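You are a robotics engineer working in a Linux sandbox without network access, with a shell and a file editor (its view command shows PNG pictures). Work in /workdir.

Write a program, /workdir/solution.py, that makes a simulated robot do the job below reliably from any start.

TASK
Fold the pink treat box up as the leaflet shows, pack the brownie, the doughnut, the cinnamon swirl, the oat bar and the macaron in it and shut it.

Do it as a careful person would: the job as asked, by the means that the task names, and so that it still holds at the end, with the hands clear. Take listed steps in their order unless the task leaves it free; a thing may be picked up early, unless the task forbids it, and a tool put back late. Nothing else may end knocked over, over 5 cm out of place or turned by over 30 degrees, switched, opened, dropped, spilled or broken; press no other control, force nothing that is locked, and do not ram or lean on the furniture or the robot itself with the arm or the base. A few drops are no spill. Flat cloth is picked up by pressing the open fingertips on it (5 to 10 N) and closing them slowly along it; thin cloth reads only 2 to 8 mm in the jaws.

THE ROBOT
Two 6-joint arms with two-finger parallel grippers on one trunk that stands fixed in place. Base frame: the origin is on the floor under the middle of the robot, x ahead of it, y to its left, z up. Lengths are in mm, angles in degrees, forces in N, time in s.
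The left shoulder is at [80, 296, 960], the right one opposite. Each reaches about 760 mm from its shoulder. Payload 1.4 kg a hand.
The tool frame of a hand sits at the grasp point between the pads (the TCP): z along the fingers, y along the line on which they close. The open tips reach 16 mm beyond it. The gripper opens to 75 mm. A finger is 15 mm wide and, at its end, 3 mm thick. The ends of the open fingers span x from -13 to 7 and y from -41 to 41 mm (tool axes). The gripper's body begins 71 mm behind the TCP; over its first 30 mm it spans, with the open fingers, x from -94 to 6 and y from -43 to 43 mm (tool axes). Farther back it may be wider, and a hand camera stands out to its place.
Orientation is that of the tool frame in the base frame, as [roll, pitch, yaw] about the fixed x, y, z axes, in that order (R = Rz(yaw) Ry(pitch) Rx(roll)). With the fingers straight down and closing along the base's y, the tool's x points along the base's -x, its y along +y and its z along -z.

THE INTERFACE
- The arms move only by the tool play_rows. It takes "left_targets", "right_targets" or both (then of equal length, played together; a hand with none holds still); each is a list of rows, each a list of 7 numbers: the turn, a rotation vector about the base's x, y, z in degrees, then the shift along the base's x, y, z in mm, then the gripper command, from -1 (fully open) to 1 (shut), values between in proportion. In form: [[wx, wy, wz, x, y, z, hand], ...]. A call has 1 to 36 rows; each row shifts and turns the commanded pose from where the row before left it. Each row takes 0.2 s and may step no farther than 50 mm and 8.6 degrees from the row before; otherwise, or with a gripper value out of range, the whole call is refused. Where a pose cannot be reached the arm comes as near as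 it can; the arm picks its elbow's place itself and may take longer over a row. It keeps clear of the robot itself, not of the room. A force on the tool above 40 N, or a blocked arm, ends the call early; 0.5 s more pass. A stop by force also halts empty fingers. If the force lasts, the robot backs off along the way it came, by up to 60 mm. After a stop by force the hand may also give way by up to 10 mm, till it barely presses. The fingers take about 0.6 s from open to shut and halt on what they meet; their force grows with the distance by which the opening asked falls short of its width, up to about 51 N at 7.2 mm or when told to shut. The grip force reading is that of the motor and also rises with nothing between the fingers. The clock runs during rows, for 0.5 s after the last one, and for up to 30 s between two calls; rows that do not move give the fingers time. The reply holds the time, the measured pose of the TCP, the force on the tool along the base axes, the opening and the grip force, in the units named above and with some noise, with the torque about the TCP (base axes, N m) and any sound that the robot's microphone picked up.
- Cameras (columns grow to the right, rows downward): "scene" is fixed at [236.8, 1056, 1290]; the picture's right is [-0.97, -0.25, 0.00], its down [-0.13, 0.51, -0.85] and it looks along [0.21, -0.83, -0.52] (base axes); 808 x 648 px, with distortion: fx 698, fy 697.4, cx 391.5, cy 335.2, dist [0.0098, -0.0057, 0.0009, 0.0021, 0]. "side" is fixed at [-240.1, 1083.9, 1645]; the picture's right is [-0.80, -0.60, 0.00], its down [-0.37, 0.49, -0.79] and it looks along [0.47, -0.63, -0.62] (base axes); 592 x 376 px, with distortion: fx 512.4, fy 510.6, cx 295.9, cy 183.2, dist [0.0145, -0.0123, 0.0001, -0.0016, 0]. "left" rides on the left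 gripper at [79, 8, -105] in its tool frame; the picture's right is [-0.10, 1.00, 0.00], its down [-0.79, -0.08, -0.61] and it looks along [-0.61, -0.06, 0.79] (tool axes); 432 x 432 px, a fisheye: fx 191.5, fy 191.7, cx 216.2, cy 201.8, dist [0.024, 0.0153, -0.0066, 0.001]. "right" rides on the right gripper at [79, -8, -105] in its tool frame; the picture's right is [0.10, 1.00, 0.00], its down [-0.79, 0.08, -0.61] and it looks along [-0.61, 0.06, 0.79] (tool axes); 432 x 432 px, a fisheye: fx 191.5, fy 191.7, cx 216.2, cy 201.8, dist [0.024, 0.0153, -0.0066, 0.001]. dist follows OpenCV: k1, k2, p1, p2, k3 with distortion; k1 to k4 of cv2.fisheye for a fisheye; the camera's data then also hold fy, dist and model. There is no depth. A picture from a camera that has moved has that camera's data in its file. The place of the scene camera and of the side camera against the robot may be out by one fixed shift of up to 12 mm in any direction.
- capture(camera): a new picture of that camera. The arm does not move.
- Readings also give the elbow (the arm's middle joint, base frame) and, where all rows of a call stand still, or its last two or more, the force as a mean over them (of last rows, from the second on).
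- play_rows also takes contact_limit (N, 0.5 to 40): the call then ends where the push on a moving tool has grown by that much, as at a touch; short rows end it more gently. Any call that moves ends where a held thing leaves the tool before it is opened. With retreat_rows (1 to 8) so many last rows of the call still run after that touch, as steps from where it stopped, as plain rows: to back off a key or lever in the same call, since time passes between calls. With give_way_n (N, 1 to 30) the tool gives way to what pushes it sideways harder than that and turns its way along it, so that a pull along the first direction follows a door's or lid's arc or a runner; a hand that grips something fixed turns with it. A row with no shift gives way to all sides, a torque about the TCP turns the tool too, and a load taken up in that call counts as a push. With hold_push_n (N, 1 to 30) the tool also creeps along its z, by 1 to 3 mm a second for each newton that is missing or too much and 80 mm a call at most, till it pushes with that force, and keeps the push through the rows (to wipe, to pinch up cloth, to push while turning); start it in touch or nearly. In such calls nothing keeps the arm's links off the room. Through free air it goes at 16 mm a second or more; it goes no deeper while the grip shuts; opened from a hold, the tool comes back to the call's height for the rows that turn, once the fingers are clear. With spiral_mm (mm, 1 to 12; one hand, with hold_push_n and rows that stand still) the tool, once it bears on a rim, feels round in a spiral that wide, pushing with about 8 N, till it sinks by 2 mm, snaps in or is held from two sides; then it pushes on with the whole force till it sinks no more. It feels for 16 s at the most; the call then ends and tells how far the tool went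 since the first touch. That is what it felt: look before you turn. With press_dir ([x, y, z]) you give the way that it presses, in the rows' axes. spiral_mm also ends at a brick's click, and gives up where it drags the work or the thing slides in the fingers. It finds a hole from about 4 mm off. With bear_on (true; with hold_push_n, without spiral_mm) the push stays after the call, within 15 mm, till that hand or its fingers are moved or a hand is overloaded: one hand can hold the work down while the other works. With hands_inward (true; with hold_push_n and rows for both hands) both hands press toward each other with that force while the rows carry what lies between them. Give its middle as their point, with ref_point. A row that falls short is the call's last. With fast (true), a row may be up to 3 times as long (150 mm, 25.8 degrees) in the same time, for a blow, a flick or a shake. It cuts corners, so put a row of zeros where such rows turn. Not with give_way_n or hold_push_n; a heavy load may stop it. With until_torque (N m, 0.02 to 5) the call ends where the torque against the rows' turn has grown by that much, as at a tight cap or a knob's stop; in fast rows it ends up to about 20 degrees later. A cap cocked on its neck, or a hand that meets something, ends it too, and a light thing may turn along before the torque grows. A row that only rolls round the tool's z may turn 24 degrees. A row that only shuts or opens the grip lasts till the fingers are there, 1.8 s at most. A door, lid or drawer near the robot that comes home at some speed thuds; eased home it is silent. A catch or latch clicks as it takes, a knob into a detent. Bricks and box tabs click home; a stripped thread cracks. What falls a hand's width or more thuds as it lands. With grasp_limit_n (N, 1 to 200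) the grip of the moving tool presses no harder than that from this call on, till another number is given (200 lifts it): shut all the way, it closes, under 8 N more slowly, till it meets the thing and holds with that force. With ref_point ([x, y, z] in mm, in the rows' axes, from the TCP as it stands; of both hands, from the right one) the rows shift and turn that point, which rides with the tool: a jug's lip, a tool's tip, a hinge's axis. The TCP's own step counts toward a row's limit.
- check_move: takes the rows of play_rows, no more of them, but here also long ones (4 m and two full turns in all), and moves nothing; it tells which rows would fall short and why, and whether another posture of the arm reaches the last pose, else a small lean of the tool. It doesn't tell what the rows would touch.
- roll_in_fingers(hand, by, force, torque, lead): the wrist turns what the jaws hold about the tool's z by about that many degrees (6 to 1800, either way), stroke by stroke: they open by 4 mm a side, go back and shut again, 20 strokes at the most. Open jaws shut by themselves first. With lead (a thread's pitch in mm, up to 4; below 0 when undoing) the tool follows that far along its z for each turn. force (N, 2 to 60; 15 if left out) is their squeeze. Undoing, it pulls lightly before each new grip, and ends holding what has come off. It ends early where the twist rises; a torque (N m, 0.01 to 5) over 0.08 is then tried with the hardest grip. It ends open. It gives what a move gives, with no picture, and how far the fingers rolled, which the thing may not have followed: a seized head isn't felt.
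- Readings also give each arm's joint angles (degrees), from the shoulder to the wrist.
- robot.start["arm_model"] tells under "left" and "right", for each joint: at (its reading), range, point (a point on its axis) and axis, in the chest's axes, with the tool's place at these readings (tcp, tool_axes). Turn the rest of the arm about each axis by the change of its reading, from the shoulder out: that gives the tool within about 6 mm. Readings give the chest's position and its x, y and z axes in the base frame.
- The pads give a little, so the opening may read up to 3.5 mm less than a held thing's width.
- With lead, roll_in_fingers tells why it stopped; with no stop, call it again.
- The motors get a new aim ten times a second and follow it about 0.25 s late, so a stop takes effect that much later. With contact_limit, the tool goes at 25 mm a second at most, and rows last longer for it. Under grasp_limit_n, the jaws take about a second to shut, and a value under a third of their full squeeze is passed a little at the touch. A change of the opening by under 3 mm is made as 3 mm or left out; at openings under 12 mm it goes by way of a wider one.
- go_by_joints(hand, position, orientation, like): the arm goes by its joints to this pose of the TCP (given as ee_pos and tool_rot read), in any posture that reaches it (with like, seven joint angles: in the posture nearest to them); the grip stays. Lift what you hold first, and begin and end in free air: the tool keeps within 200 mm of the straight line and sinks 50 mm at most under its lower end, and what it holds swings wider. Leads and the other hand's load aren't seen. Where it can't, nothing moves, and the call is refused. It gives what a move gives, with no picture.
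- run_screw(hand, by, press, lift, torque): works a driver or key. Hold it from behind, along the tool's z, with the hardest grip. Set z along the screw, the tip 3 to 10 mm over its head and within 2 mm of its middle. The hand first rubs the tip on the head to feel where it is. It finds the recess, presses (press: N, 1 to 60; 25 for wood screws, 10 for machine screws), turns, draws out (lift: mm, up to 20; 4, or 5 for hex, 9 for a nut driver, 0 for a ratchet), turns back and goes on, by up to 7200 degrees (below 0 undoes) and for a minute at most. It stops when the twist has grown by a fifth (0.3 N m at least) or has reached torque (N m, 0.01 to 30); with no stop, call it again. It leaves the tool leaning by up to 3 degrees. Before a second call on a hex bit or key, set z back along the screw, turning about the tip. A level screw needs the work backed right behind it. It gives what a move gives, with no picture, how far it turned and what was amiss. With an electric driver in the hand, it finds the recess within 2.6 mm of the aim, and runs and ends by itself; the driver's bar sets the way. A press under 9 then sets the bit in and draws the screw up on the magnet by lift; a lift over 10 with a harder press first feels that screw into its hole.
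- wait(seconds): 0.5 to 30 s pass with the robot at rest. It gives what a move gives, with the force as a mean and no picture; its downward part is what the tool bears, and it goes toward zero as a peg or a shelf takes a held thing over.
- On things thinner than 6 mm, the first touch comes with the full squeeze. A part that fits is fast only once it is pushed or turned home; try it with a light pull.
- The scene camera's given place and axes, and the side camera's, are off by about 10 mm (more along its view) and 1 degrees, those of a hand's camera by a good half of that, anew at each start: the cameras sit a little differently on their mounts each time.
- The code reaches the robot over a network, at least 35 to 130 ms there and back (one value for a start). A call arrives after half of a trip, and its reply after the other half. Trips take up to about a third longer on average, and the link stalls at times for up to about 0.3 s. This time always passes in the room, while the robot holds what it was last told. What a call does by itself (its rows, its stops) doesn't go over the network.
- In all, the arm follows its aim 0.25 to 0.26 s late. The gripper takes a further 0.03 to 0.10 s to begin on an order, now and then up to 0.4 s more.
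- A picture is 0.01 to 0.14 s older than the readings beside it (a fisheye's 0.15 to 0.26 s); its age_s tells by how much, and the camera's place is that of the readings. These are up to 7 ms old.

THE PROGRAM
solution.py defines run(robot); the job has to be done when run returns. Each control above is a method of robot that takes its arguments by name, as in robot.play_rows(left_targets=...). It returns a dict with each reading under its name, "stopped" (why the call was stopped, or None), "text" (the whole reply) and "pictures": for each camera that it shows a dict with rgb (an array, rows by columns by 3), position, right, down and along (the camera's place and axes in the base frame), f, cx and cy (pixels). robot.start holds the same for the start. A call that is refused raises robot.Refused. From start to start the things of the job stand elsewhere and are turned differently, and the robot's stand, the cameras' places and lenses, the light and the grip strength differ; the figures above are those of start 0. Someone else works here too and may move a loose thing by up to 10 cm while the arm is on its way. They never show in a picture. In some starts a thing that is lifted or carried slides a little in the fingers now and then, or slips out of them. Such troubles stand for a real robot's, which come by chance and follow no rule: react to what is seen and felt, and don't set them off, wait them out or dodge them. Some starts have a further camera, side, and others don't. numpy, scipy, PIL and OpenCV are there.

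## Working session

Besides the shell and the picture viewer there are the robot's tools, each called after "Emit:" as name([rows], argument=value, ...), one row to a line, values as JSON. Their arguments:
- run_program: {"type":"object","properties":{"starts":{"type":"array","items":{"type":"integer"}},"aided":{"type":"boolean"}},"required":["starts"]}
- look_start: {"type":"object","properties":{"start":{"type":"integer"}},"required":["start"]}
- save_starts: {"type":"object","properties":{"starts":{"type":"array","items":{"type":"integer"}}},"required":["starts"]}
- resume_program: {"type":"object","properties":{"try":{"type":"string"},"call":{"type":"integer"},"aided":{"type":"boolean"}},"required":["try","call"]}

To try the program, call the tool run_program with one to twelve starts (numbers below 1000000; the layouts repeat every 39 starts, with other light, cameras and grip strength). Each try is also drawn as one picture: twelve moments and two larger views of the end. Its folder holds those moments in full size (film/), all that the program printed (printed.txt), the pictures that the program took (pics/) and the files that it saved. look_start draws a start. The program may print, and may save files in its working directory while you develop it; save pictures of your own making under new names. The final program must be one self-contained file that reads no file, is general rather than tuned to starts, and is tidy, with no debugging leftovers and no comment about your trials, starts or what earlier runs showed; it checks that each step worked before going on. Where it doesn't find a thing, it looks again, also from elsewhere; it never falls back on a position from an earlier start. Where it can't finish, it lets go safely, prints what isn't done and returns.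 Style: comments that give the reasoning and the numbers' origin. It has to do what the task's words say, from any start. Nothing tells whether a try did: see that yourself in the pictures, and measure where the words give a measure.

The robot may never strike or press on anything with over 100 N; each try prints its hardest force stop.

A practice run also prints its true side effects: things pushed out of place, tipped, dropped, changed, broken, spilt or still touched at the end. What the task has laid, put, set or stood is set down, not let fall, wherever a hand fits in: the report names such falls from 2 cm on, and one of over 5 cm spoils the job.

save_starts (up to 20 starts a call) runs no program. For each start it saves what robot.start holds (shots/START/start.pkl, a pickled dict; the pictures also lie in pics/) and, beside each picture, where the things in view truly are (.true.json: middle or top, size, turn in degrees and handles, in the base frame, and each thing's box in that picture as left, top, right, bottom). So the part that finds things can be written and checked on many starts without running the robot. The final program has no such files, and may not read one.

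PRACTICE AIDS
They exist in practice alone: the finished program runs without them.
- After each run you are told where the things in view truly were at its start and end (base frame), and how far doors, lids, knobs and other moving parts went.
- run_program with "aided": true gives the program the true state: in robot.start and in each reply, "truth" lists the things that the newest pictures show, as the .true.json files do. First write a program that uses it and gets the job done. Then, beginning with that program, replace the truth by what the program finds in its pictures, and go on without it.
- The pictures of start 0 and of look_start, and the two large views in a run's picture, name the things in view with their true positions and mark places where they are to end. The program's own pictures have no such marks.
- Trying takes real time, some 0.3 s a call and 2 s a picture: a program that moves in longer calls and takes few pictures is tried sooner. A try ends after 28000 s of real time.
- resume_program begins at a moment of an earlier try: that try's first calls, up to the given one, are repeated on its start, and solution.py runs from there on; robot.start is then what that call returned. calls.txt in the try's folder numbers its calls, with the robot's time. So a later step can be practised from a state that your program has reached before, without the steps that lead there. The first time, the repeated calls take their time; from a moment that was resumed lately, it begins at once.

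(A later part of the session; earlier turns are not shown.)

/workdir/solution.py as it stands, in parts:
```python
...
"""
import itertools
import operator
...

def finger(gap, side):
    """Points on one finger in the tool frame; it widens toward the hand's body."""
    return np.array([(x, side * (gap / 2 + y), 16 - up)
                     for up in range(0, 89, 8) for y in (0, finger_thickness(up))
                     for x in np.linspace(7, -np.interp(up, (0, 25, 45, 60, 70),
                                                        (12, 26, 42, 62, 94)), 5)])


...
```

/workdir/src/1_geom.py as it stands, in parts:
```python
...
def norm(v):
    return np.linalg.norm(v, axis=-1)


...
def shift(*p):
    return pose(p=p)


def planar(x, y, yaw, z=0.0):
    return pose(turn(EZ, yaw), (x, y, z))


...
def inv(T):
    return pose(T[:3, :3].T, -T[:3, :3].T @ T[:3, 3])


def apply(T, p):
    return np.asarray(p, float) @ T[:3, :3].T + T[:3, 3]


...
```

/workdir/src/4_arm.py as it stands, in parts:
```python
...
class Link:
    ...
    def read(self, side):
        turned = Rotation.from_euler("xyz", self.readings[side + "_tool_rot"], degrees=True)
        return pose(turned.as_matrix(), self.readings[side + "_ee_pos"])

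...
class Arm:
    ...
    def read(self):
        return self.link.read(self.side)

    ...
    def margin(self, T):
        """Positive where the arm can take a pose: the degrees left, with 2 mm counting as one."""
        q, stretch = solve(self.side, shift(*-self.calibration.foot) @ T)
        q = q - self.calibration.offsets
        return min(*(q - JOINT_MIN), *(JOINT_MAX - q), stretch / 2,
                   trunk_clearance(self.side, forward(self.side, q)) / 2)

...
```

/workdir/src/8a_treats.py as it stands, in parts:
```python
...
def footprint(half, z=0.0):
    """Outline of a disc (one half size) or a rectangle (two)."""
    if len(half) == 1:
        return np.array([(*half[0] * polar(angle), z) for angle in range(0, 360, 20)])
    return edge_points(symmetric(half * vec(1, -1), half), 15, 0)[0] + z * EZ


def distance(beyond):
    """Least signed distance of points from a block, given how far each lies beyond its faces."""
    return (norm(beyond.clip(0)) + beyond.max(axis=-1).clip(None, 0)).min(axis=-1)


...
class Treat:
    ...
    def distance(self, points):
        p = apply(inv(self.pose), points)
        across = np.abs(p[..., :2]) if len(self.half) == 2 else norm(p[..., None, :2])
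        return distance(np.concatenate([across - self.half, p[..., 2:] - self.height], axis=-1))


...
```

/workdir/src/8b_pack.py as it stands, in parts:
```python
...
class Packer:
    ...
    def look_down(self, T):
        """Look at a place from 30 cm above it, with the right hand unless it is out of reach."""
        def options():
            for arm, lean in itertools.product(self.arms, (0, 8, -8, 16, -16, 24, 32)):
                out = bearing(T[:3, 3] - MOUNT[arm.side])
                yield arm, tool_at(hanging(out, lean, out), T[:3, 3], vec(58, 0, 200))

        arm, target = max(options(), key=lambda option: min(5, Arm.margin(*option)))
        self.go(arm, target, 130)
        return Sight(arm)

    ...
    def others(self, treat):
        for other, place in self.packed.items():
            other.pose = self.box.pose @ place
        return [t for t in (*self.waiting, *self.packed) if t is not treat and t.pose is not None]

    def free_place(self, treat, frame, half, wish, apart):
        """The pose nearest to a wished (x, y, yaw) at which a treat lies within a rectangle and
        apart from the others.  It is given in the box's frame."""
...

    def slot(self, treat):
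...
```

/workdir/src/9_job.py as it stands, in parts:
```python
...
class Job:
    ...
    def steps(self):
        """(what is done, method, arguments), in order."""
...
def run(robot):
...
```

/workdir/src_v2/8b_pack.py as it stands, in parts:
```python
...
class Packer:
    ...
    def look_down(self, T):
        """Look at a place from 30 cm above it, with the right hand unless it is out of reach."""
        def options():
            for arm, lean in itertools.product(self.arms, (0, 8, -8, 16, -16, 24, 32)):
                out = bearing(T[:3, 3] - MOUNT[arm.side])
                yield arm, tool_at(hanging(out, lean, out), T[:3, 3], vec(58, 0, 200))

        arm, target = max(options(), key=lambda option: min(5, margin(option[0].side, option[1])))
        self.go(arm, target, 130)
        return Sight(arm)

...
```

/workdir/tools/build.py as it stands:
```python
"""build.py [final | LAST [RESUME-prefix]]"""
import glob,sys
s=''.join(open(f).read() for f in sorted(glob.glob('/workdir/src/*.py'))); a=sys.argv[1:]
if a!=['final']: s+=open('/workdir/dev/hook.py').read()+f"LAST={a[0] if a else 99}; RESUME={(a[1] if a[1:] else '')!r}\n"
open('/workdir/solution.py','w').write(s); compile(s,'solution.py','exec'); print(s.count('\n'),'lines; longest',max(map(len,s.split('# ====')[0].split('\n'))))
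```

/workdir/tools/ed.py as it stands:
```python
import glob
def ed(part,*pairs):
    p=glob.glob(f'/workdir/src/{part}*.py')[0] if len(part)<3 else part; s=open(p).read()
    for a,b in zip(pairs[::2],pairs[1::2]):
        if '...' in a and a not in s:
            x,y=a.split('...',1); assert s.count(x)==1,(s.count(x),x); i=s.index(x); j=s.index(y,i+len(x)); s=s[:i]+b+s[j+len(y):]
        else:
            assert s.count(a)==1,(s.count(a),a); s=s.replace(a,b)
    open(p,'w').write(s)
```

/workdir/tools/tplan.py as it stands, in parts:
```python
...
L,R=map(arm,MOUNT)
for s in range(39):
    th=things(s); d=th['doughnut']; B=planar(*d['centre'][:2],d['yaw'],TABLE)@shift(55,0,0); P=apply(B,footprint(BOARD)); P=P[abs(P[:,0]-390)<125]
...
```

```bash
cd /workdir; cat src/6_fold.py src/7_walls.py; cat dev/hook.py
```

```text
# ------------------------------------------------------------------------- folding a flap

PAD = vec(-3, 0, 16)                # the middle of the fingers' ends, which span x = -13 to 7
ONE_LAYER = (1.2, 5)                # bounds of the opening with card in the jaws; it reads 2.4


class Hinge:
    """Poses for one arm in the upright plane across a hinge of the box.

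    u runs outward from the hinge and z up from the table.  The jaws close along u.  lean swings
    the fingers outward in that plane; cant swings them sideways, which only serves the reach.
    The hand's way round and its cant are chosen so that the given (lean, u, z) are in reach."""

    def __init__(self, box, arm, point, leaves, needed, cants=(0,)):
        self.box, self.arm, self.frame = box, arm, planar(*point, leaves)

        def ease(choice):
            self.way_round, self.cant = choice
            return min(8, *(arm.margin(self.at(*n)) for n in needed)) - abs(self.cant) / 10

        self.ease = ease(max(itertools.product((1, -1), cants), key=ease))

    def inner(self, gap):
        """The tip of the finger on the box's side, in the tool frame."""
        return TIP + EY * self.way_round * (gap / 2 + 1)

    def outer(self, gap):
        return TIP - EY * self.way_round * gap / 2

    def at(self, lean, u, z, point=TIP, press=0.0, pull=0.0):
        """The pose with that point of the tool at (u, z), pressing down and pulling inward."""
        R = turn(EY, -lean) @ turn(EX, self.cant) @ hanging(90 * self.way_round)
        frame = self.box.pose @ self.frame
        # The links bend by 0.2 mm per newton, which the joints do not show.
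        T = frame @ tool_at(R, (u, 0, z - 0.2 * press), point)
        force = frame[:3, :3] @ (-pull, 0, -press)
        return loaded(self.arm.side, T, force, point) if press or pull else T

    def where(self, point):
        """(u, z) of a point of the tool."""
        return apply(inv(self.box.pose @ self.frame) @ self.arm.now, point)[::2]

    def approach(self, lean, u, z, point, opening, height=80):
        self.box.approach(self.arm, lambda: self.at(lean, u, z, point), opening, height)


class Flap(Hinge):
    """A panel that lies on the table, and the hand that folds it up."""

    # Where on its hinge each flap is worked, and how wide it is there.
    SPOTS = {"right side": (96.5, 0, 53.5), "left side": (-96.5, 0, 53.5),
             "inner wall": (-20, -139, 51.5), "flap": (0, 280, 44),
             "right wing": (92, 215, 45), "left wing": (-92, 215, 45)}

    def __init__(self, box, arm, name):
        self.name, (*point, self.width) = name, self.SPOTS[name]
        super().__init__(box, arm, point, PANELS[name][2],
                         [(-6, 25, 25), (46, 15, 22), (47, -25, 25), (0, 0, 45)])

    @property
    def angle(self):
        return self.box.angles[self.name]

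    @property
    def edge(self):
        return apply(self.frame, (self.width, 0, 0))

    def expect(self, angle, low, high):
        self.box.expect({self.name: (angle, low, high)})

    def stroke(self, top, squeeze, height):
        """Bend the flap up by about top degrees; tells whether its edge was held to the end.

        One fingertip pins the card just inside the hinge, the other pad bites on the flap's cut
        edge, and the hand rolls over the pinning tip."""
        arm, width, gap = self.arm, self.width, self.width + 10
        outer = self.outer(gap)
        self.approach(-6, width + 5, 25, outer, gap, height)
        while top > 32 and arm.margin(self.at(top, -15, CARD, self.inner(width))) < 3:
            top -= 1
        arm.follow([(self.at(-6, width + u, z, outer), gap)
                    for u, z in ((5, 4), (5, -0.7), (-6, -0.7))], pace=6)
        # That has nudged the blank along, so its edge is now known to lie at the fingertip.
        nudged = shift(min(0, self.where(outer)[0] - width + 0.5), 0, 0)
        self.box.pose = self.box.pose @ self.frame @ nudged @ inv(self.frame)
        press = 3
        for pull in (2, 5, 6):
            press = arm.trim(press, 27)
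            arm.move(self.at(-3.5, width - 1, 0, outer, press, pull), pace=6)
        u = self.where(self.inner(gap))[0]
        arm.move(self.at(-2.5, u + 3, CARD, self.inner(gap - 3), press, 6), gap - 25, rows=3,
                 twirl=2, squeeze=squeeze)
        pin = self.inner(arm.gap)
        u = self.where(pin)[0]
        for leans in np.array_split(np.arange(0, top + 1, 2.3), top // 15):
            press = arm.trim(press, 26 if leans[0] < 30 else 19)
            arm.follow([(self.at(lean, u, CARD, pin, press, 6), gap - 25) for lean in leans],
                       twirl=5)
        held, gap = arm.reading("gripper_force") > 6, arm.gap
        u, z = self.where(self.inner(gap))
        z = max(CARD, z)
        arm.follow([(self.at(top, u, z, self.inner(gap), 4), gap + 3)]
                   + [(self.at(top, u - back, z + up, self.inner(gap + wider), press), gap + wider)
                      for wider, back, up, press in ((8, 0, 0, 2), (14, 0, 1, 0), (20, 3, 5, 0),
                                                     (20, 5, 12, 0))], pace=12)
        return held

    def lift(self):
        """Raise the flap's edge far enough for a finger to get behind it."""
        height = 80
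        for _ in range(6):
            fresh = self.angle < 5          # an unbroken crease lets the edge slip early anyway
            try:
                held = self.stroke(*((32, 15) if fresh else (46, 20)), height) and not fresh
                height = 30
            except Stopped as why:
                if "force" not in str(why):
                    raise
                self.arm.withdraw()
                held, height = False, 80
            self.expect(28 if held else 14, 5, 40)
            self.box.look(self.arm)
            if not fresh and self.angle > (16 if held else 22):
                return
        raise Stopped(f"the {self.name} does not come up")

    def pinch(self):
        """Shut the jaws on the raised flap while rising, which levers it upright."""
        arm, width, angle = self.arm, self.width, self.angle
        edge_u, edge_z = width * polar(angle) + (0, CARD / 2)
        depth = min(24, edge_z - 5)                 # how far up the outer pad the edge lies
        gap, z = max(30, edge_u + 14), edge_z - depth
        self.approach(0, edge_u + 7, edge_z + 2 if angle < 40 else width + 12, self.outer(gap), gap,
                      25 if angle < 40 else 80)
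        self.expect(max(angle, 45), 0, 95)
        arm.move(self.at(0, edge_u + 7, z, self.outer(gap)))
        angles = np.arange(angle, 91)
        spans = (depth * cos(angles) + CARD) / sin(angles)  # the jaws' opening at each angle
        way = []
        for span in np.r_[np.arange(spans[0], 6, -4), CARD]:
            a = np.interp(-span, -spans, angles)
            # At first the hinge is pressed on the table, whose friction helps the edge to bite.
            u, z = width * polar(a) + (CARD / 2, np.interp(a, (35, 65), (-1.5, 2.5)) - depth)
            way += [(self.at(0, u, z, self.outer(span)), span - 4 if span > 15 else 0)] * 2
        arm.follow(way[:1] * 2, pace=4, squeeze=25)
        arm.follow(way, pace=8)
        arm.check_grip(self.name, *ONE_LAYER)

    def overfold(self, top, seconds):
        """Turn the held flap about its hinge to top degrees, let the crease set, and let go."""
        arm, hinge = self.arm, TIP + EZ * (self.where(TIP)[1] - CARD)
        u = self.where(hinge)[0]
        arm.follow([(self.at(lean, u, CARD / 2, hinge), 0) for lean in np.linspace(0, top - 90, 9)])
        arm.check_grip(self.name, *ONE_LAYER)
        if seconds:
            arm.link.wait(seconds)
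        arm.follow([(self.at(lean, u, 2, hinge), 0) for lean in np.linspace(top - 90, -3, 8)]
                   + [(self.at(-3, u, z, hinge), 40) for z in (2, 2, 45)], twirl=8.3, squeeze=200)
        # A crease keeps 0.51 of its greatest angle, and 0.59 if that was held for 6 s.
        self.expect(top * (0.51 + 0.033 * seconds ** 0.5), 20, 95)
        self.box.look(arm)

    def flatten(self, top):
        """Press the standing flap far over: one finger pins its parent, the other one pushes."""
        arm, width, start, press = self.arm, self.width, self.angle, 16
        pin = self.inner(OPEN)
        self.approach(0, -42, width + 15, pin, OPEN, width + 15)
        arm.follow([(self.at(1, -42, 8, pin), OPEN)]
                   + [(self.at(2, -42, CARD, pin, k * press), OPEN) for k in (0, 0.4, 0.7, 1)],
                   pace=12)
        u = self.where(pin)[0]

        def pushing(angle):
            touch = 22 * polar(angle) + CARD / 2 * polar(angle - 90) - (u, CARD / 2)
            edge = touch + (width - 22) * polar(angle)
            lean = bearing(touch) * np.clip(0.1 + (angle - start) / 40, 0.1, 1)
            gap = min(OPEN, touch @ polar(lean) - 2, edge @ polar(lean) - 2)
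            return loaded(arm.side, self.at(lean, u, CARD, self.inner(gap), press),
                          EZ * min(0, 7 * cos(angle)), self.outer(gap)), gap

        self.expect(90, 50, 110)
        arm.follow([pushing(angle) for angle in np.linspace(start, top, 28)], squeeze=18)
        arm.link.wait(6)
        arm.follow([pushing(angle) for angle in np.linspace(top, start, 16)]
                   + [(self.at(2, u, CARD, pin, k * press), OPEN) for k in (0.6, 0.3, 0)]
                   + [(self.at(0, u, width + 25, pin), OPEN)])
        self.box.look(arm)


def fold_ear(box, arm, name):
    """Take an ear by its upper edge and swing it far in, pressing the box down meanwhile."""
    side, (sx, sy) = PANELS[name][0], np.sign(PANELS[name][1])
    top = 155                                       # springs back to about 85

    def grip(angle, way_round, up=0.0, wall=84.0):
        along, inward = way_round * EY, -sx * EX
        R = np.column_stack([along, np.cross(inward, along), inward])
        # The fingers widen toward their -x, and have to miss the side wall at the end.
        spot = (sx * (124.5 + up), sy * (126.7 if way_round == sy else 115.7), CARD / 2)
        ear = panel_poses({**FLAT, side: 84, name: angle})[name]
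        return box.pose @ shift(sx * 40 * (cos(wall) - cos(84)), 0, 0) @ ear @ tool_at(R, spot, PAD)

    def pressed(angle):
        return loaded(arm.side, grip(angle, way), -EZ * np.interp(angle, (20, 90), (7, 10)), 0 * EZ)

    way = max((1, -1), key=lambda w: min(arm.margin(grip(angle, w))
                                         for angle in np.linspace(0, top, 12)))
    box.approach(arm, lambda: grip(box.angles[name], way, 40, box.angles[side]), 40)
    start = box.angles[name]
    arm.follow([(grip(start, way, 0, box.angles[side]), 40), (grip(start, way), 0)], squeeze=30)
    arm.check_grip(name, *ONE_LAYER)
    box.expect({name: (85, 0, 95), side: (box.angles[side], 65, 90)})
    arm.follow([(pressed(angle), 0) for angle in np.linspace(start, top, 21)], twirl=8.3)
    arm.check_grip(name, *ONE_LAYER)
    arm.link.wait(3)
    arm.follow([(grip(angle, way), 0) for angle in np.linspace(top, 88, 9)]
               + [(grip(88, way, up), 30) for up in (0, 0, 55)], twirl=8.3, squeeze=200)
    box.look(arm)


# ---------------------------------------------------------------- the front and back walls

CANTS = (0, 5, 10, 15, 20, 25, 30, 35)
THREE_LAYERS = (6, 12)              # the double wall with an ear in it reads 8.2 mm in the jaws


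def pin_base(box, arm):
    """Hold the box down in the middle of its base, with the hand leaning toward the lid."""
    def spot(z):
        return box.pose @ tool_at(hanging(0, 25, -90), (5, 15, z))

    box.approach(arm, lambda: spot(60), 0, 115)
    arm.follow([(spot(8), 0)] + [(loaded(arm.side, spot(CARD - 0.2 * press), -press * EZ), 0)
                                 for press in np.linspace(0, 18, 5)], pace=12)


def on_inner_wall(front, inner, r=38):
    """(u, z) of a point r along the inner wall, from the two walls' angles to the table."""
    return 60 * polar(front) + r * polar(inner) + (0, CARD / 2)


def raise_front_wall(box, arm):
    """Reach under the inner wall's raised edge and swing the front wall up."""
    hinge = Hinge(box, arm, (-10, -79), -90, [(-15, 122, 7), (-35, -20, 90)], CANTS)
    tip = hinge.inner(0) - 3 * EX
    low = 6 + 10 * sin(hinge.cant)
    hinge.approach(-15, 122, 45, tip, 0)
    box.expect({"front wall": (49, 0, 54), "inner wall": (25, 0, 35)})
    arm.follow([(hinge.at(*spot, tip), 0) for spot in
                ((-15, 121, low), (-30, 101, low), (-35, 92, 22), (-35, 68, 32))], pace=10)
    arc = [r * polar(a) for a, r in ((35, 74), (45, 74), (55, 75), (65, 82), (75, 88), (85, 91),
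                                     (95, 91), (105, 88), (112, 85))]
    arm.follow([(hinge.at(-35, *p, tip), 0) for p in arc])
    arm.link.wait(3)
    back = [on_inner_wall(*angles) for angles in ((80, 128), (65, 104), (50, 80), (35, 50))]
    arm.follow([(hinge.at(-35, *p, tip), 0) for p in back + [(95, 75)]], pace=15)
    box.look(arm)


def roll_inner_wall(hinge):
    """Push the inner wall up, over the ears and down, and pinch it against the front wall."""
    box, arm = hinge.box, hinge.arm
    front, bend = box.angles["front wall"], box.angles["wall top"] + box.angles["inner wall"]

    def pushing(lean, front, inner, gap, force):
        """The inner fingertip pushing square on the inner wall."""
        return hinge.at(lean, *on_inner_wall(front, inner), hinge.inner(gap), -force * cos(inner),
                        force * sin(inner)), gap

    if bend < 70:
        hinge.approach(-35, *(on_inner_wall(front, front + bend) + 22 * polar(front + bend - 90)),
                       hinge.inner(0), 0, 115)
        # The creases are alike, so the inner wall bends about half as far as the front wall.  The
        # jaws open on the way, so that the outer finger comes down outside.
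        way = [pushing(lean, f, f + max(bend, b), gap, force) for lean, f, b, gap, force in (
            (-35, front, 0, 0, 0), (-35, 60, 35, 0, 1), (-35, 70, 40, 0, 1.5), (-30, 80, 50, 0, 2),
            (-20, 87, 63, 20, 2), (-10, 88, 84, 60, 4), (0, 88, 102, 70, 6)) if f >= front]
    else:
        # Rolled once before, it lies too flat for that: the outer finger raises the front wall.
        outer = hinge.outer(41)
        hinge.approach(-40, *(48 * polar(front) + (22, 0)), outer, 41, 115)
        way = [(hinge.at(lean, *(48 * polar(f) + (2, 0)), outer), 41)
               for lean, f in ((-40, front), (-40, 70), (-30, 82), (-15, 90))]
        way.append(pushing(0, 90, 200, 41, 6))
    # What the walls spring back to if they have to be let go.
    box.expect({"front wall": (51, 25, 92), "wall top": (28, 5, 40), "inner wall": (74, 15, 95)})
    arm.follow(way, pace=6, twirl=4)
    for _ in range(12):                             # the creases yield slowly
        u, z = hinge.where(hinge.inner(arm.gap))
        inner = 180 + bearing((-u - 2, 60 - z))
        if inner > 242:
            break
        u, z = (-2, 60) + 38 * polar(inner + 2)
        gap = min(70, 25 - u)
        force = (box.pose @ hinge.frame)[:3, :3] @ (-8 * sin(inner), 0, 20 * cos(inner))
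        arm.move(loaded(arm.side, hinge.at(0, u, z, hinge.inner(gap)), force, hinge.inner(gap)),
                 gap, rows=10, pace=6, twirl=4)
    if inner < 235:
        raise Stopped("the inner wall does not go down")
    for z, gap in ((22, 28), (17, 18), (17, 0)):
        arm.move(hinge.at(0, min(-3, 3 - gap / 2), z), gap, rows=6, pace=6, twirl=4)
    arm.check_grip("double wall", *THREE_LAYERS)
    # Enough to keep the tabs over their slots against the creases' 9 N, and no more.
    arm.move(hinge.at(0, -3, 19), rows=3, squeeze=16)


def let_front_wall_go(hinge):
    """Leave along the inner wall's arc, since it springs open unless its tabs are in."""
    hinge.arm.follow([(hinge.at(0, *spot, hinge.inner(gap)), gap) for *spot, gap in (
        (-13, 22, 20), (-20, 26, 36), (-30, 35, 60), (-38, 55, OPEN), (-32, 75, OPEN),
        (-20, 95, OPEN), (-10, 125, OPEN))], pace=12, squeeze=200)


def press_wall_top(box, arm, x, y, holder=None):
    """Press the rolled front wall down, so that its tabs go into the slots of the base.

    The hand that holds it, at the hinge holder, helps.  Tells whether the fingers stayed on top."""
    def spot(z, lean):
        return box.pose @ tool_at(turn(EY, lean[0]) @ hanging(-90, lean[1], -90), (x, y, z), PAD)

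    def pressing(press):
        return loaded(arm.side, spot(60 - press / 4, lean), -press * EZ, PAD), 0

    # Away from the other hand as far as it can, and else upright.
    lean = max(itertools.product(np.linspace(x / 5, 0, 4), (0, 6, 12, 18)),
               key=lambda lean: min(5, arm.margin(spot(78, lean))))
    box.approach(arm, lambda: spot(78, lean), 0, 85)
    press = 20
    arm.follow([pressing(p) for p in np.linspace(0, press, 14)], pace=8)
    for helping in (5, 10, 15, 18, 18):
        on_top = apply(arm.now, PAD)[2] > TABLE + 45
        if on_top:
            press = arm.trim(press, 31)             # the tabs go home at about 29 N
            arm.follow([pressing(press)] * 6, pace=3, twirl=1)
            if holder:
                holder.arm.move(holder.at(0, -3, 19, press=helping), rows=3, pace=4, twirl=2)
    if holder:
        holder.arm.move(holder.at(0, *holder.where(TIP), press=3), pace=6, twirl=3)
    arm.follow([pressing(press / 2), pressing(0)] * int(on_top) + [(spot(85, lean), 0)], pace=10)
    return on_top


def crease_back_wall(box, arm):
    """Tip the box up by its front wall: the table holds the lid, so the back wall's hinge bends."""
    top = 72

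    def held(angle, height=14):
        return angle, *(154.7 * polar(angle) + (height - CARD / 2) * polar(angle + 90)
                        + (0, CARD / 2))

    hinge = Hinge(box, arm, (-55, 79), -90, [held(a) for a in np.linspace(0, top, 7)], CANTS)
    hinge.approach(*held(0, 75), TIP, 35, 85)
    arm.follow([(hinge.at(*held(0)), gap) for gap in (35, 0)], squeeze=40)
    arm.check_grip("front wall", *THREE_LAYERS)
    arm.follow([(hinge.at(*held(angle)), 0) for angle in np.linspace(0, top, 17)])
    arm.link.wait(4)
    arm.follow([(hinge.at(*held(angle)), 0) for angle in np.linspace(top, 0, 15)]
               + [(hinge.at(*held(0, height)), 35) for height in (14, 14, 14, 85)])
    box.angles["back wall"] = 28



# ======================================================================= DEV ONLY (logging)
import sys, pickle, glob, os, traceback, time
np.set_printoptions(precision=0, suppress=True, linewidth=250)
SH = {n: ''.join(w[0] for w in n.split()).upper() for n in PANELS}; SH.update({'lid': 'LID', 'flap': 'FL'})
TN = {n: 'pink treat box ' + {'flap': 'lid flap', 'left wing': 'left lid wing', 'right wing': 'right lid wing'}.get(n, n) for n in PANELS}
class D: truth = {}; calls = 0; job = None; last = {}; views = []; t = 0
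_print = print
def log(*a):
    with open('log.txt', 'a') as f: _print(f'{D.t:.0f}', *a, file=f)
def print(*a): log('PRINT', *a); _print(*a)
def f0(v, n=0): return ','.join(f'{x:.{n}f}' for x in v)
def tplace():
    b = D.truth.get('pink treat box'); return vec(*b['centre'][:2], b['yaw']) if b else None
def tstate():
    if not D.truth: return ''
    b = D.truth['pink treat box']; s = f"| {f0(tplace())}" + (f" z{b['centre'][2]:.0f}" if b['centre'][2] > 742.5 else '')
    for n in PANELS:
        a = D.truth.get(TN[n], {}).get('now')
        if a is not None and abs(a - D.last.get(n, 0)) >= 2: s += f' {SH[n]}={a:.0f}'; D.last[n] = a
    return s
def caller():
    f = sys._getframe(2)
    while f.f_code.co_name in ('move', 'travel', 'approach', 'check_grip', '_follow', '_look', '<lambda>'): f = f.f_back
    return f'{f.f_code.co_name}+{f.f_lineno - f.f_code.co_firstlineno}'
_call = Link.call
def call(self, control, **kw):
    D.calls += 1; r = _call(self, control, **kw); D.t = r.get('time', D.t)
    D.truth.update({t['name']: t for t in r.get('truth') or []})
    for k, v in r.items():
        if not (k.startswith(('left_', 'right_', 'chest', 'stop')) or 'joints allow' in k or k in ('text', 'time', 'truth', 'pictures', 'arm_model', 'taken')): log('  !', k, ':', str(v)[:200])
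    return r
Link.call = call
_fol = Arm.follow
def _follow(self, way, *a, **kw):
    try: _fol(self, way, *a, **kw)
    finally:
        B = D.job.box.pose if D.job.box else np.eye(4); tr = sys._getframe(1).f_code.co_name == 'travel'
        m = min(self.margin(T) for T, _ in way)
        log(('  t ' if tr else '  m ') + self.side[0], caller(), f'p{f0(apply(inv(B) @ self.now, TIP))} e{f0(B[:3, :3].T @ apply(self.now - way[-1][0], TIP))} F{f0(B[:3, :3].T @ self.reading("ft_force"))} g{self.gap:.1f}/{self.reading("gripper_force"):.0f}' + (f' m{m:.0f}' if m < 1 else ''), tstate())
Arm.follow = _follow
_tr = View.track
def track(self, box, angles, ranges, *a):
    r = _tr(self, box, angles, ranges, *a); D.fit = (r[2], self.agreement(r[0], r[1]), r[0][2, 3] - TABLE)
    D.views.append(dict(t=D.t, png=cv2.imencode('.png', self.data['rgb'])[1], data={k: v for k, v in self.data.items() if k != 'rgb'}, pose=self.pose, box=box, angles=dict(angles), ranges=ranges, result=(r[0], dict(r[1]), r[2]), truth=dict(D.truth)))
    return r
View.track = track
_lk = Box.look
def _look(self, arm):
    d = -1; ranges = self.ranges
    try: d = _lk(self, arm); return d
    finally:
        log('  look', arm.side[0], caller(), f'#{len(D.views) - 1} d{d:.0f} n{D.fit[0]} a{D.fit[1]:.2f} z{D.fit[2]:.1f}', 'err ' + f0(self.place - tplace(), 1) if D.truth else f0(self.place),
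            *[f"{SH[n]}={self.angles[n]:.0f}" + (f"({D.truth[TN[n]]['now']:.0f})" if TN[n] in D.truth else '') for n in ranges or {}])
Box.look = _look
def terr(t):
    g = D.truth.get(t.name)
    if t.pose is None: return t.name[0] + '-'
    return t.name[0] + (f0(t.pose[:3, 3] - g['centre'] + (0, 0, t.height / 2)) + (f"/{(yaw_of(t.pose) - g['yaw'] + t.symmetry / 2) % t.symmetry - t.symmetry / 2:.0f}" if len(t.half) > 1 else '') if g else f0(t.pose[:3, 3]))
_fit = Sight.fit; D.q = {}
def fit_(self, t, *a): r = _fit(self, t, *a); D.q[t.name] = r[1]; return r
Sight.fit = fit_
_up = Packer.update
def update_(self, sight): _up(self, sight); log('  treats', f'c{D.calls}', *[f'{terr(t)}(q{D.q[t.name]:.2f})' for t in self.waiting])
Packer.update = update_
def inbox():
    if not D.truth: return ''
    B = inv(planar(*tplace(), TABLE))
    return ' '.join(f"{n[0]}({f0(apply(B, D.truth[n]['centre']))}/{D.truth[n]['yaw'] - tplace()[2]:.0f})" for n in TREATS if n in D.truth and abs(apply(B, D.truth[n]['centre'])[1]) < 85)
def run(robot):
    job = D.job = Job(robot); first = 0; D.t = robot.start['time']
    D.truth.update({t['name']: t for t in robot.start.get('truth') or []})
    key = lambda r: np.r_[r['left_ee_pos'], r['right_ee_pos'], r['time'] / 20]
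    if D.t > 1:
        S = min((pickle.load(open(f, 'rb')) for f in glob.glob(f'/workdir/runs/{RESUME}*/state*.pkl')), key=lambda S: norm(S['key'] - key(robot.start)))
        first, D.calls, D.truth = S['i'], S['calls'], {**S['truth'], **D.truth} if D.truth else {}; job.box = Box(job.link, None); job.room = Room.__new__(Room); job.room.__dict__ = S['room']; job.box.__dict__.update(S['box'])
        for a in (job.left, job.right): x, job.link.commands[a.side], a.opening = S[a.side]; job.link.adrift = set(); a.calibration = Calibration(a.side, x)
        job.__dict__.update(S.get('extra', {}))
        if S.get('packer'):
            def mkt(d): t = Treat(d['name']); t.pose = d['pose']; return t
            P = job.packer = Packer(job.box, job.room, job.left, job.right); P.board = S['packer'][0]; P.waiting, P.packed = ([mkt(d) for d in l] for l in S['packer'][1:]); P.packed = {t: inv(job.box.pose) @ t.pose for t in P.packed}; job.link.food = True
    try:
        for i, step in list(enumerate(job.steps()))[first:LAST]:
            if i:
                job.link.wait(0.5); job.packer and job.packer.others(None)
                pickle.dump(dict(i=i, calls=D.calls, truth=D.truth, key=key(job.link.readings), room=job.room.__dict__, box={k: v for k, v in job.box.__dict__.items() if k != 'link'},
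                    extra={k: v for k, v in job.__dict__.items() if k not in ('link', 'left', 'right', 'box', 'room', 'packer')},
                    packer=job.packer and (job.packer.board, [t.__dict__ for t in job.packer.waiting], [t.__dict__ for t in job.packer.packed]),
                    **{a.side: (np.r_[a.calibration.offsets, a.calibration.foot, a.calibration.camera_error], job.link.commands[a.side], a.opening) for a in (job.left, job.right)}), open(f'state{i}.pkl', 'wb'))
            log(f'== {i} {step[0]} (call {D.calls})'); job.attempt(*step)
            log('DONE', step[0], *[f"{SH[n]}={D.truth[TN[n]]['now']:.0f}" for n in PANELS if TN[n] in D.truth and abs(D.truth[TN[n]]['now']) > 2], f0(job.box.place), inbox())
        log('FINISHED')
    except Exception as e:
        log('FAIL', traceback.format_exc() if not isinstance(e, Failed) else e)
    pickle.dump(D.views, open('views.pkl', 'wb'))
```

```bash
cd /workdir; cat > /tmp/e.py <<'EOF'
exec(open('/workdir/tools/ed.py').read())
ed('8b', "margin(option[0].side, option[1])", "Arm.margin(*option)",
'''        steps = np.array(list(itertools.product(range(-120, 121, 4)...        return inv(self.box.pose) @ frame @ planar(*steps[best] + wish)
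''',
'''        steps, choices = np.array(list(itertools.product(*[range(-100, 101, 5)] * 2, [0]))), []
        for yaw in (0, 90):
            T = planar(*wish) @ planar(0, 0, yaw)
            outlines = apply(T, footprint(treat.half, 10)) + steps[:, None]
            room = (half - np.abs(outlines[..., :2])).min(axis=(1, 2))
            for other in self.others(treat):
                room = np.minimum(room, other.distance(apply(frame, outlines)) - apart)
            cost = norm(steps) + yaw / 2 - 50 * room.clip(None, 0)
            choices.append((cost.min(), shift(*steps[cost.argmin()]) @ T))
        return inv(self.box.pose) @ frame @ min(choices, key=operator.itemgetter(0))[1]
''')
EOF
python3 /tmp/e.py; cat > /tmp/p.py <<'EOF'
s=open('/workdir/tools/tplan.py').read().replace("range(39)","(15,17)")
import cProfile,pstats
cProfile.run(s,'/tmp/prof'); pstats.Stats('/tmp/prof').sort_stats('cumtime').print_stats(16)
EOF
timeout 300 python3 /tmp/p.py | cut -c1-150 | grep -v '^$'
```

```text
15 217 dL14:2 || 17 207 cL30:2 relay-dR22:9 dL14:2 rake-b || 20.036889791488647
Fri Jan  1 07:10:53 2027    /tmp/prof
         20571795 function calls (20445167 primitive calls) in 34.356 seconds
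   Ordered by: cumulative time
   List reduced from 2473 to 16 due to restriction <16>
   ncalls  tottime  percall  cumtime  percall filename:lineno(function)
    526/1    0.012    0.000   34.359   34.359 {built-in method builtins.exec}
       10    0.001    0.000   32.829    3.283 /workdir/src/8b_pack.py:224(pack_one)
       27    0.019    0.001   31.498    1.167 /workdir/src/8b_pack.py:123(plan)
6509/2189    0.021    0.000   31.265    0.014 {built-in method builtins.max}
    17640    0.320    0.000   28.011    0.002 /workdir/src/8b_pack.py:106(ease)
    12924    0.018    0.000   22.929    0.002 /workdir/src/8b_pack.py:142(<genexpr>)
    12600    0.244    0.000   22.911    0.002 /workdir/src/8b_pack.py:127(release)
    92/91    0.000    0.000   16.076    0.177 {built-in method builtins.next}
       22    0.000    0.000   16.074    0.731 /workdir/src/8b_pack.py:232(<genexpr>)
140642/34802    0.084    0.000   15.731    0.000 {built-in method builtins.min}
    70560    0.154    0.000   15.691    0.000 /workdir/src/8b_pack.py:110(<genexpr>)
    52920    0.627    0.000   15.255    0.000 /workdir/src/4_arm.py:66(margin)
       11    0.001    0.000   13.872    1.261 <string>:13(move)
     5364    0.019    0.000    8.314    0.002 /workdir/src/8b_pack.py:140(<genexpr>)
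    13216    1.483    0.000    8.211    0.001 /workdir/src/8a_treats.py:43(finger)
    52920    1.500    0.000    6.309    0.000 /workdir/src/1_geom.py:128(forward)
```

```bash
cd /workdir; cat > /tmp/e.py <<'EOF'
exec(open('/workdir/tools/ed.py').read())
ed('8a', "def finger(gap, side):", "@functools.cache\ndef finger(gap, side):")
ed('1', "import itertools", "import functools\nimport itertools")
EOF
python3 /tmp/e.py; python3 --version; python3 tools/build.py 99; python3 -m pyflakes solution.py 2>&1 | head; rm -rf src_v3; cp -r src src_v3
```

```text
Python 3.13.15
2057 lines; longest 103
python3.13: No module named pyflakes
```

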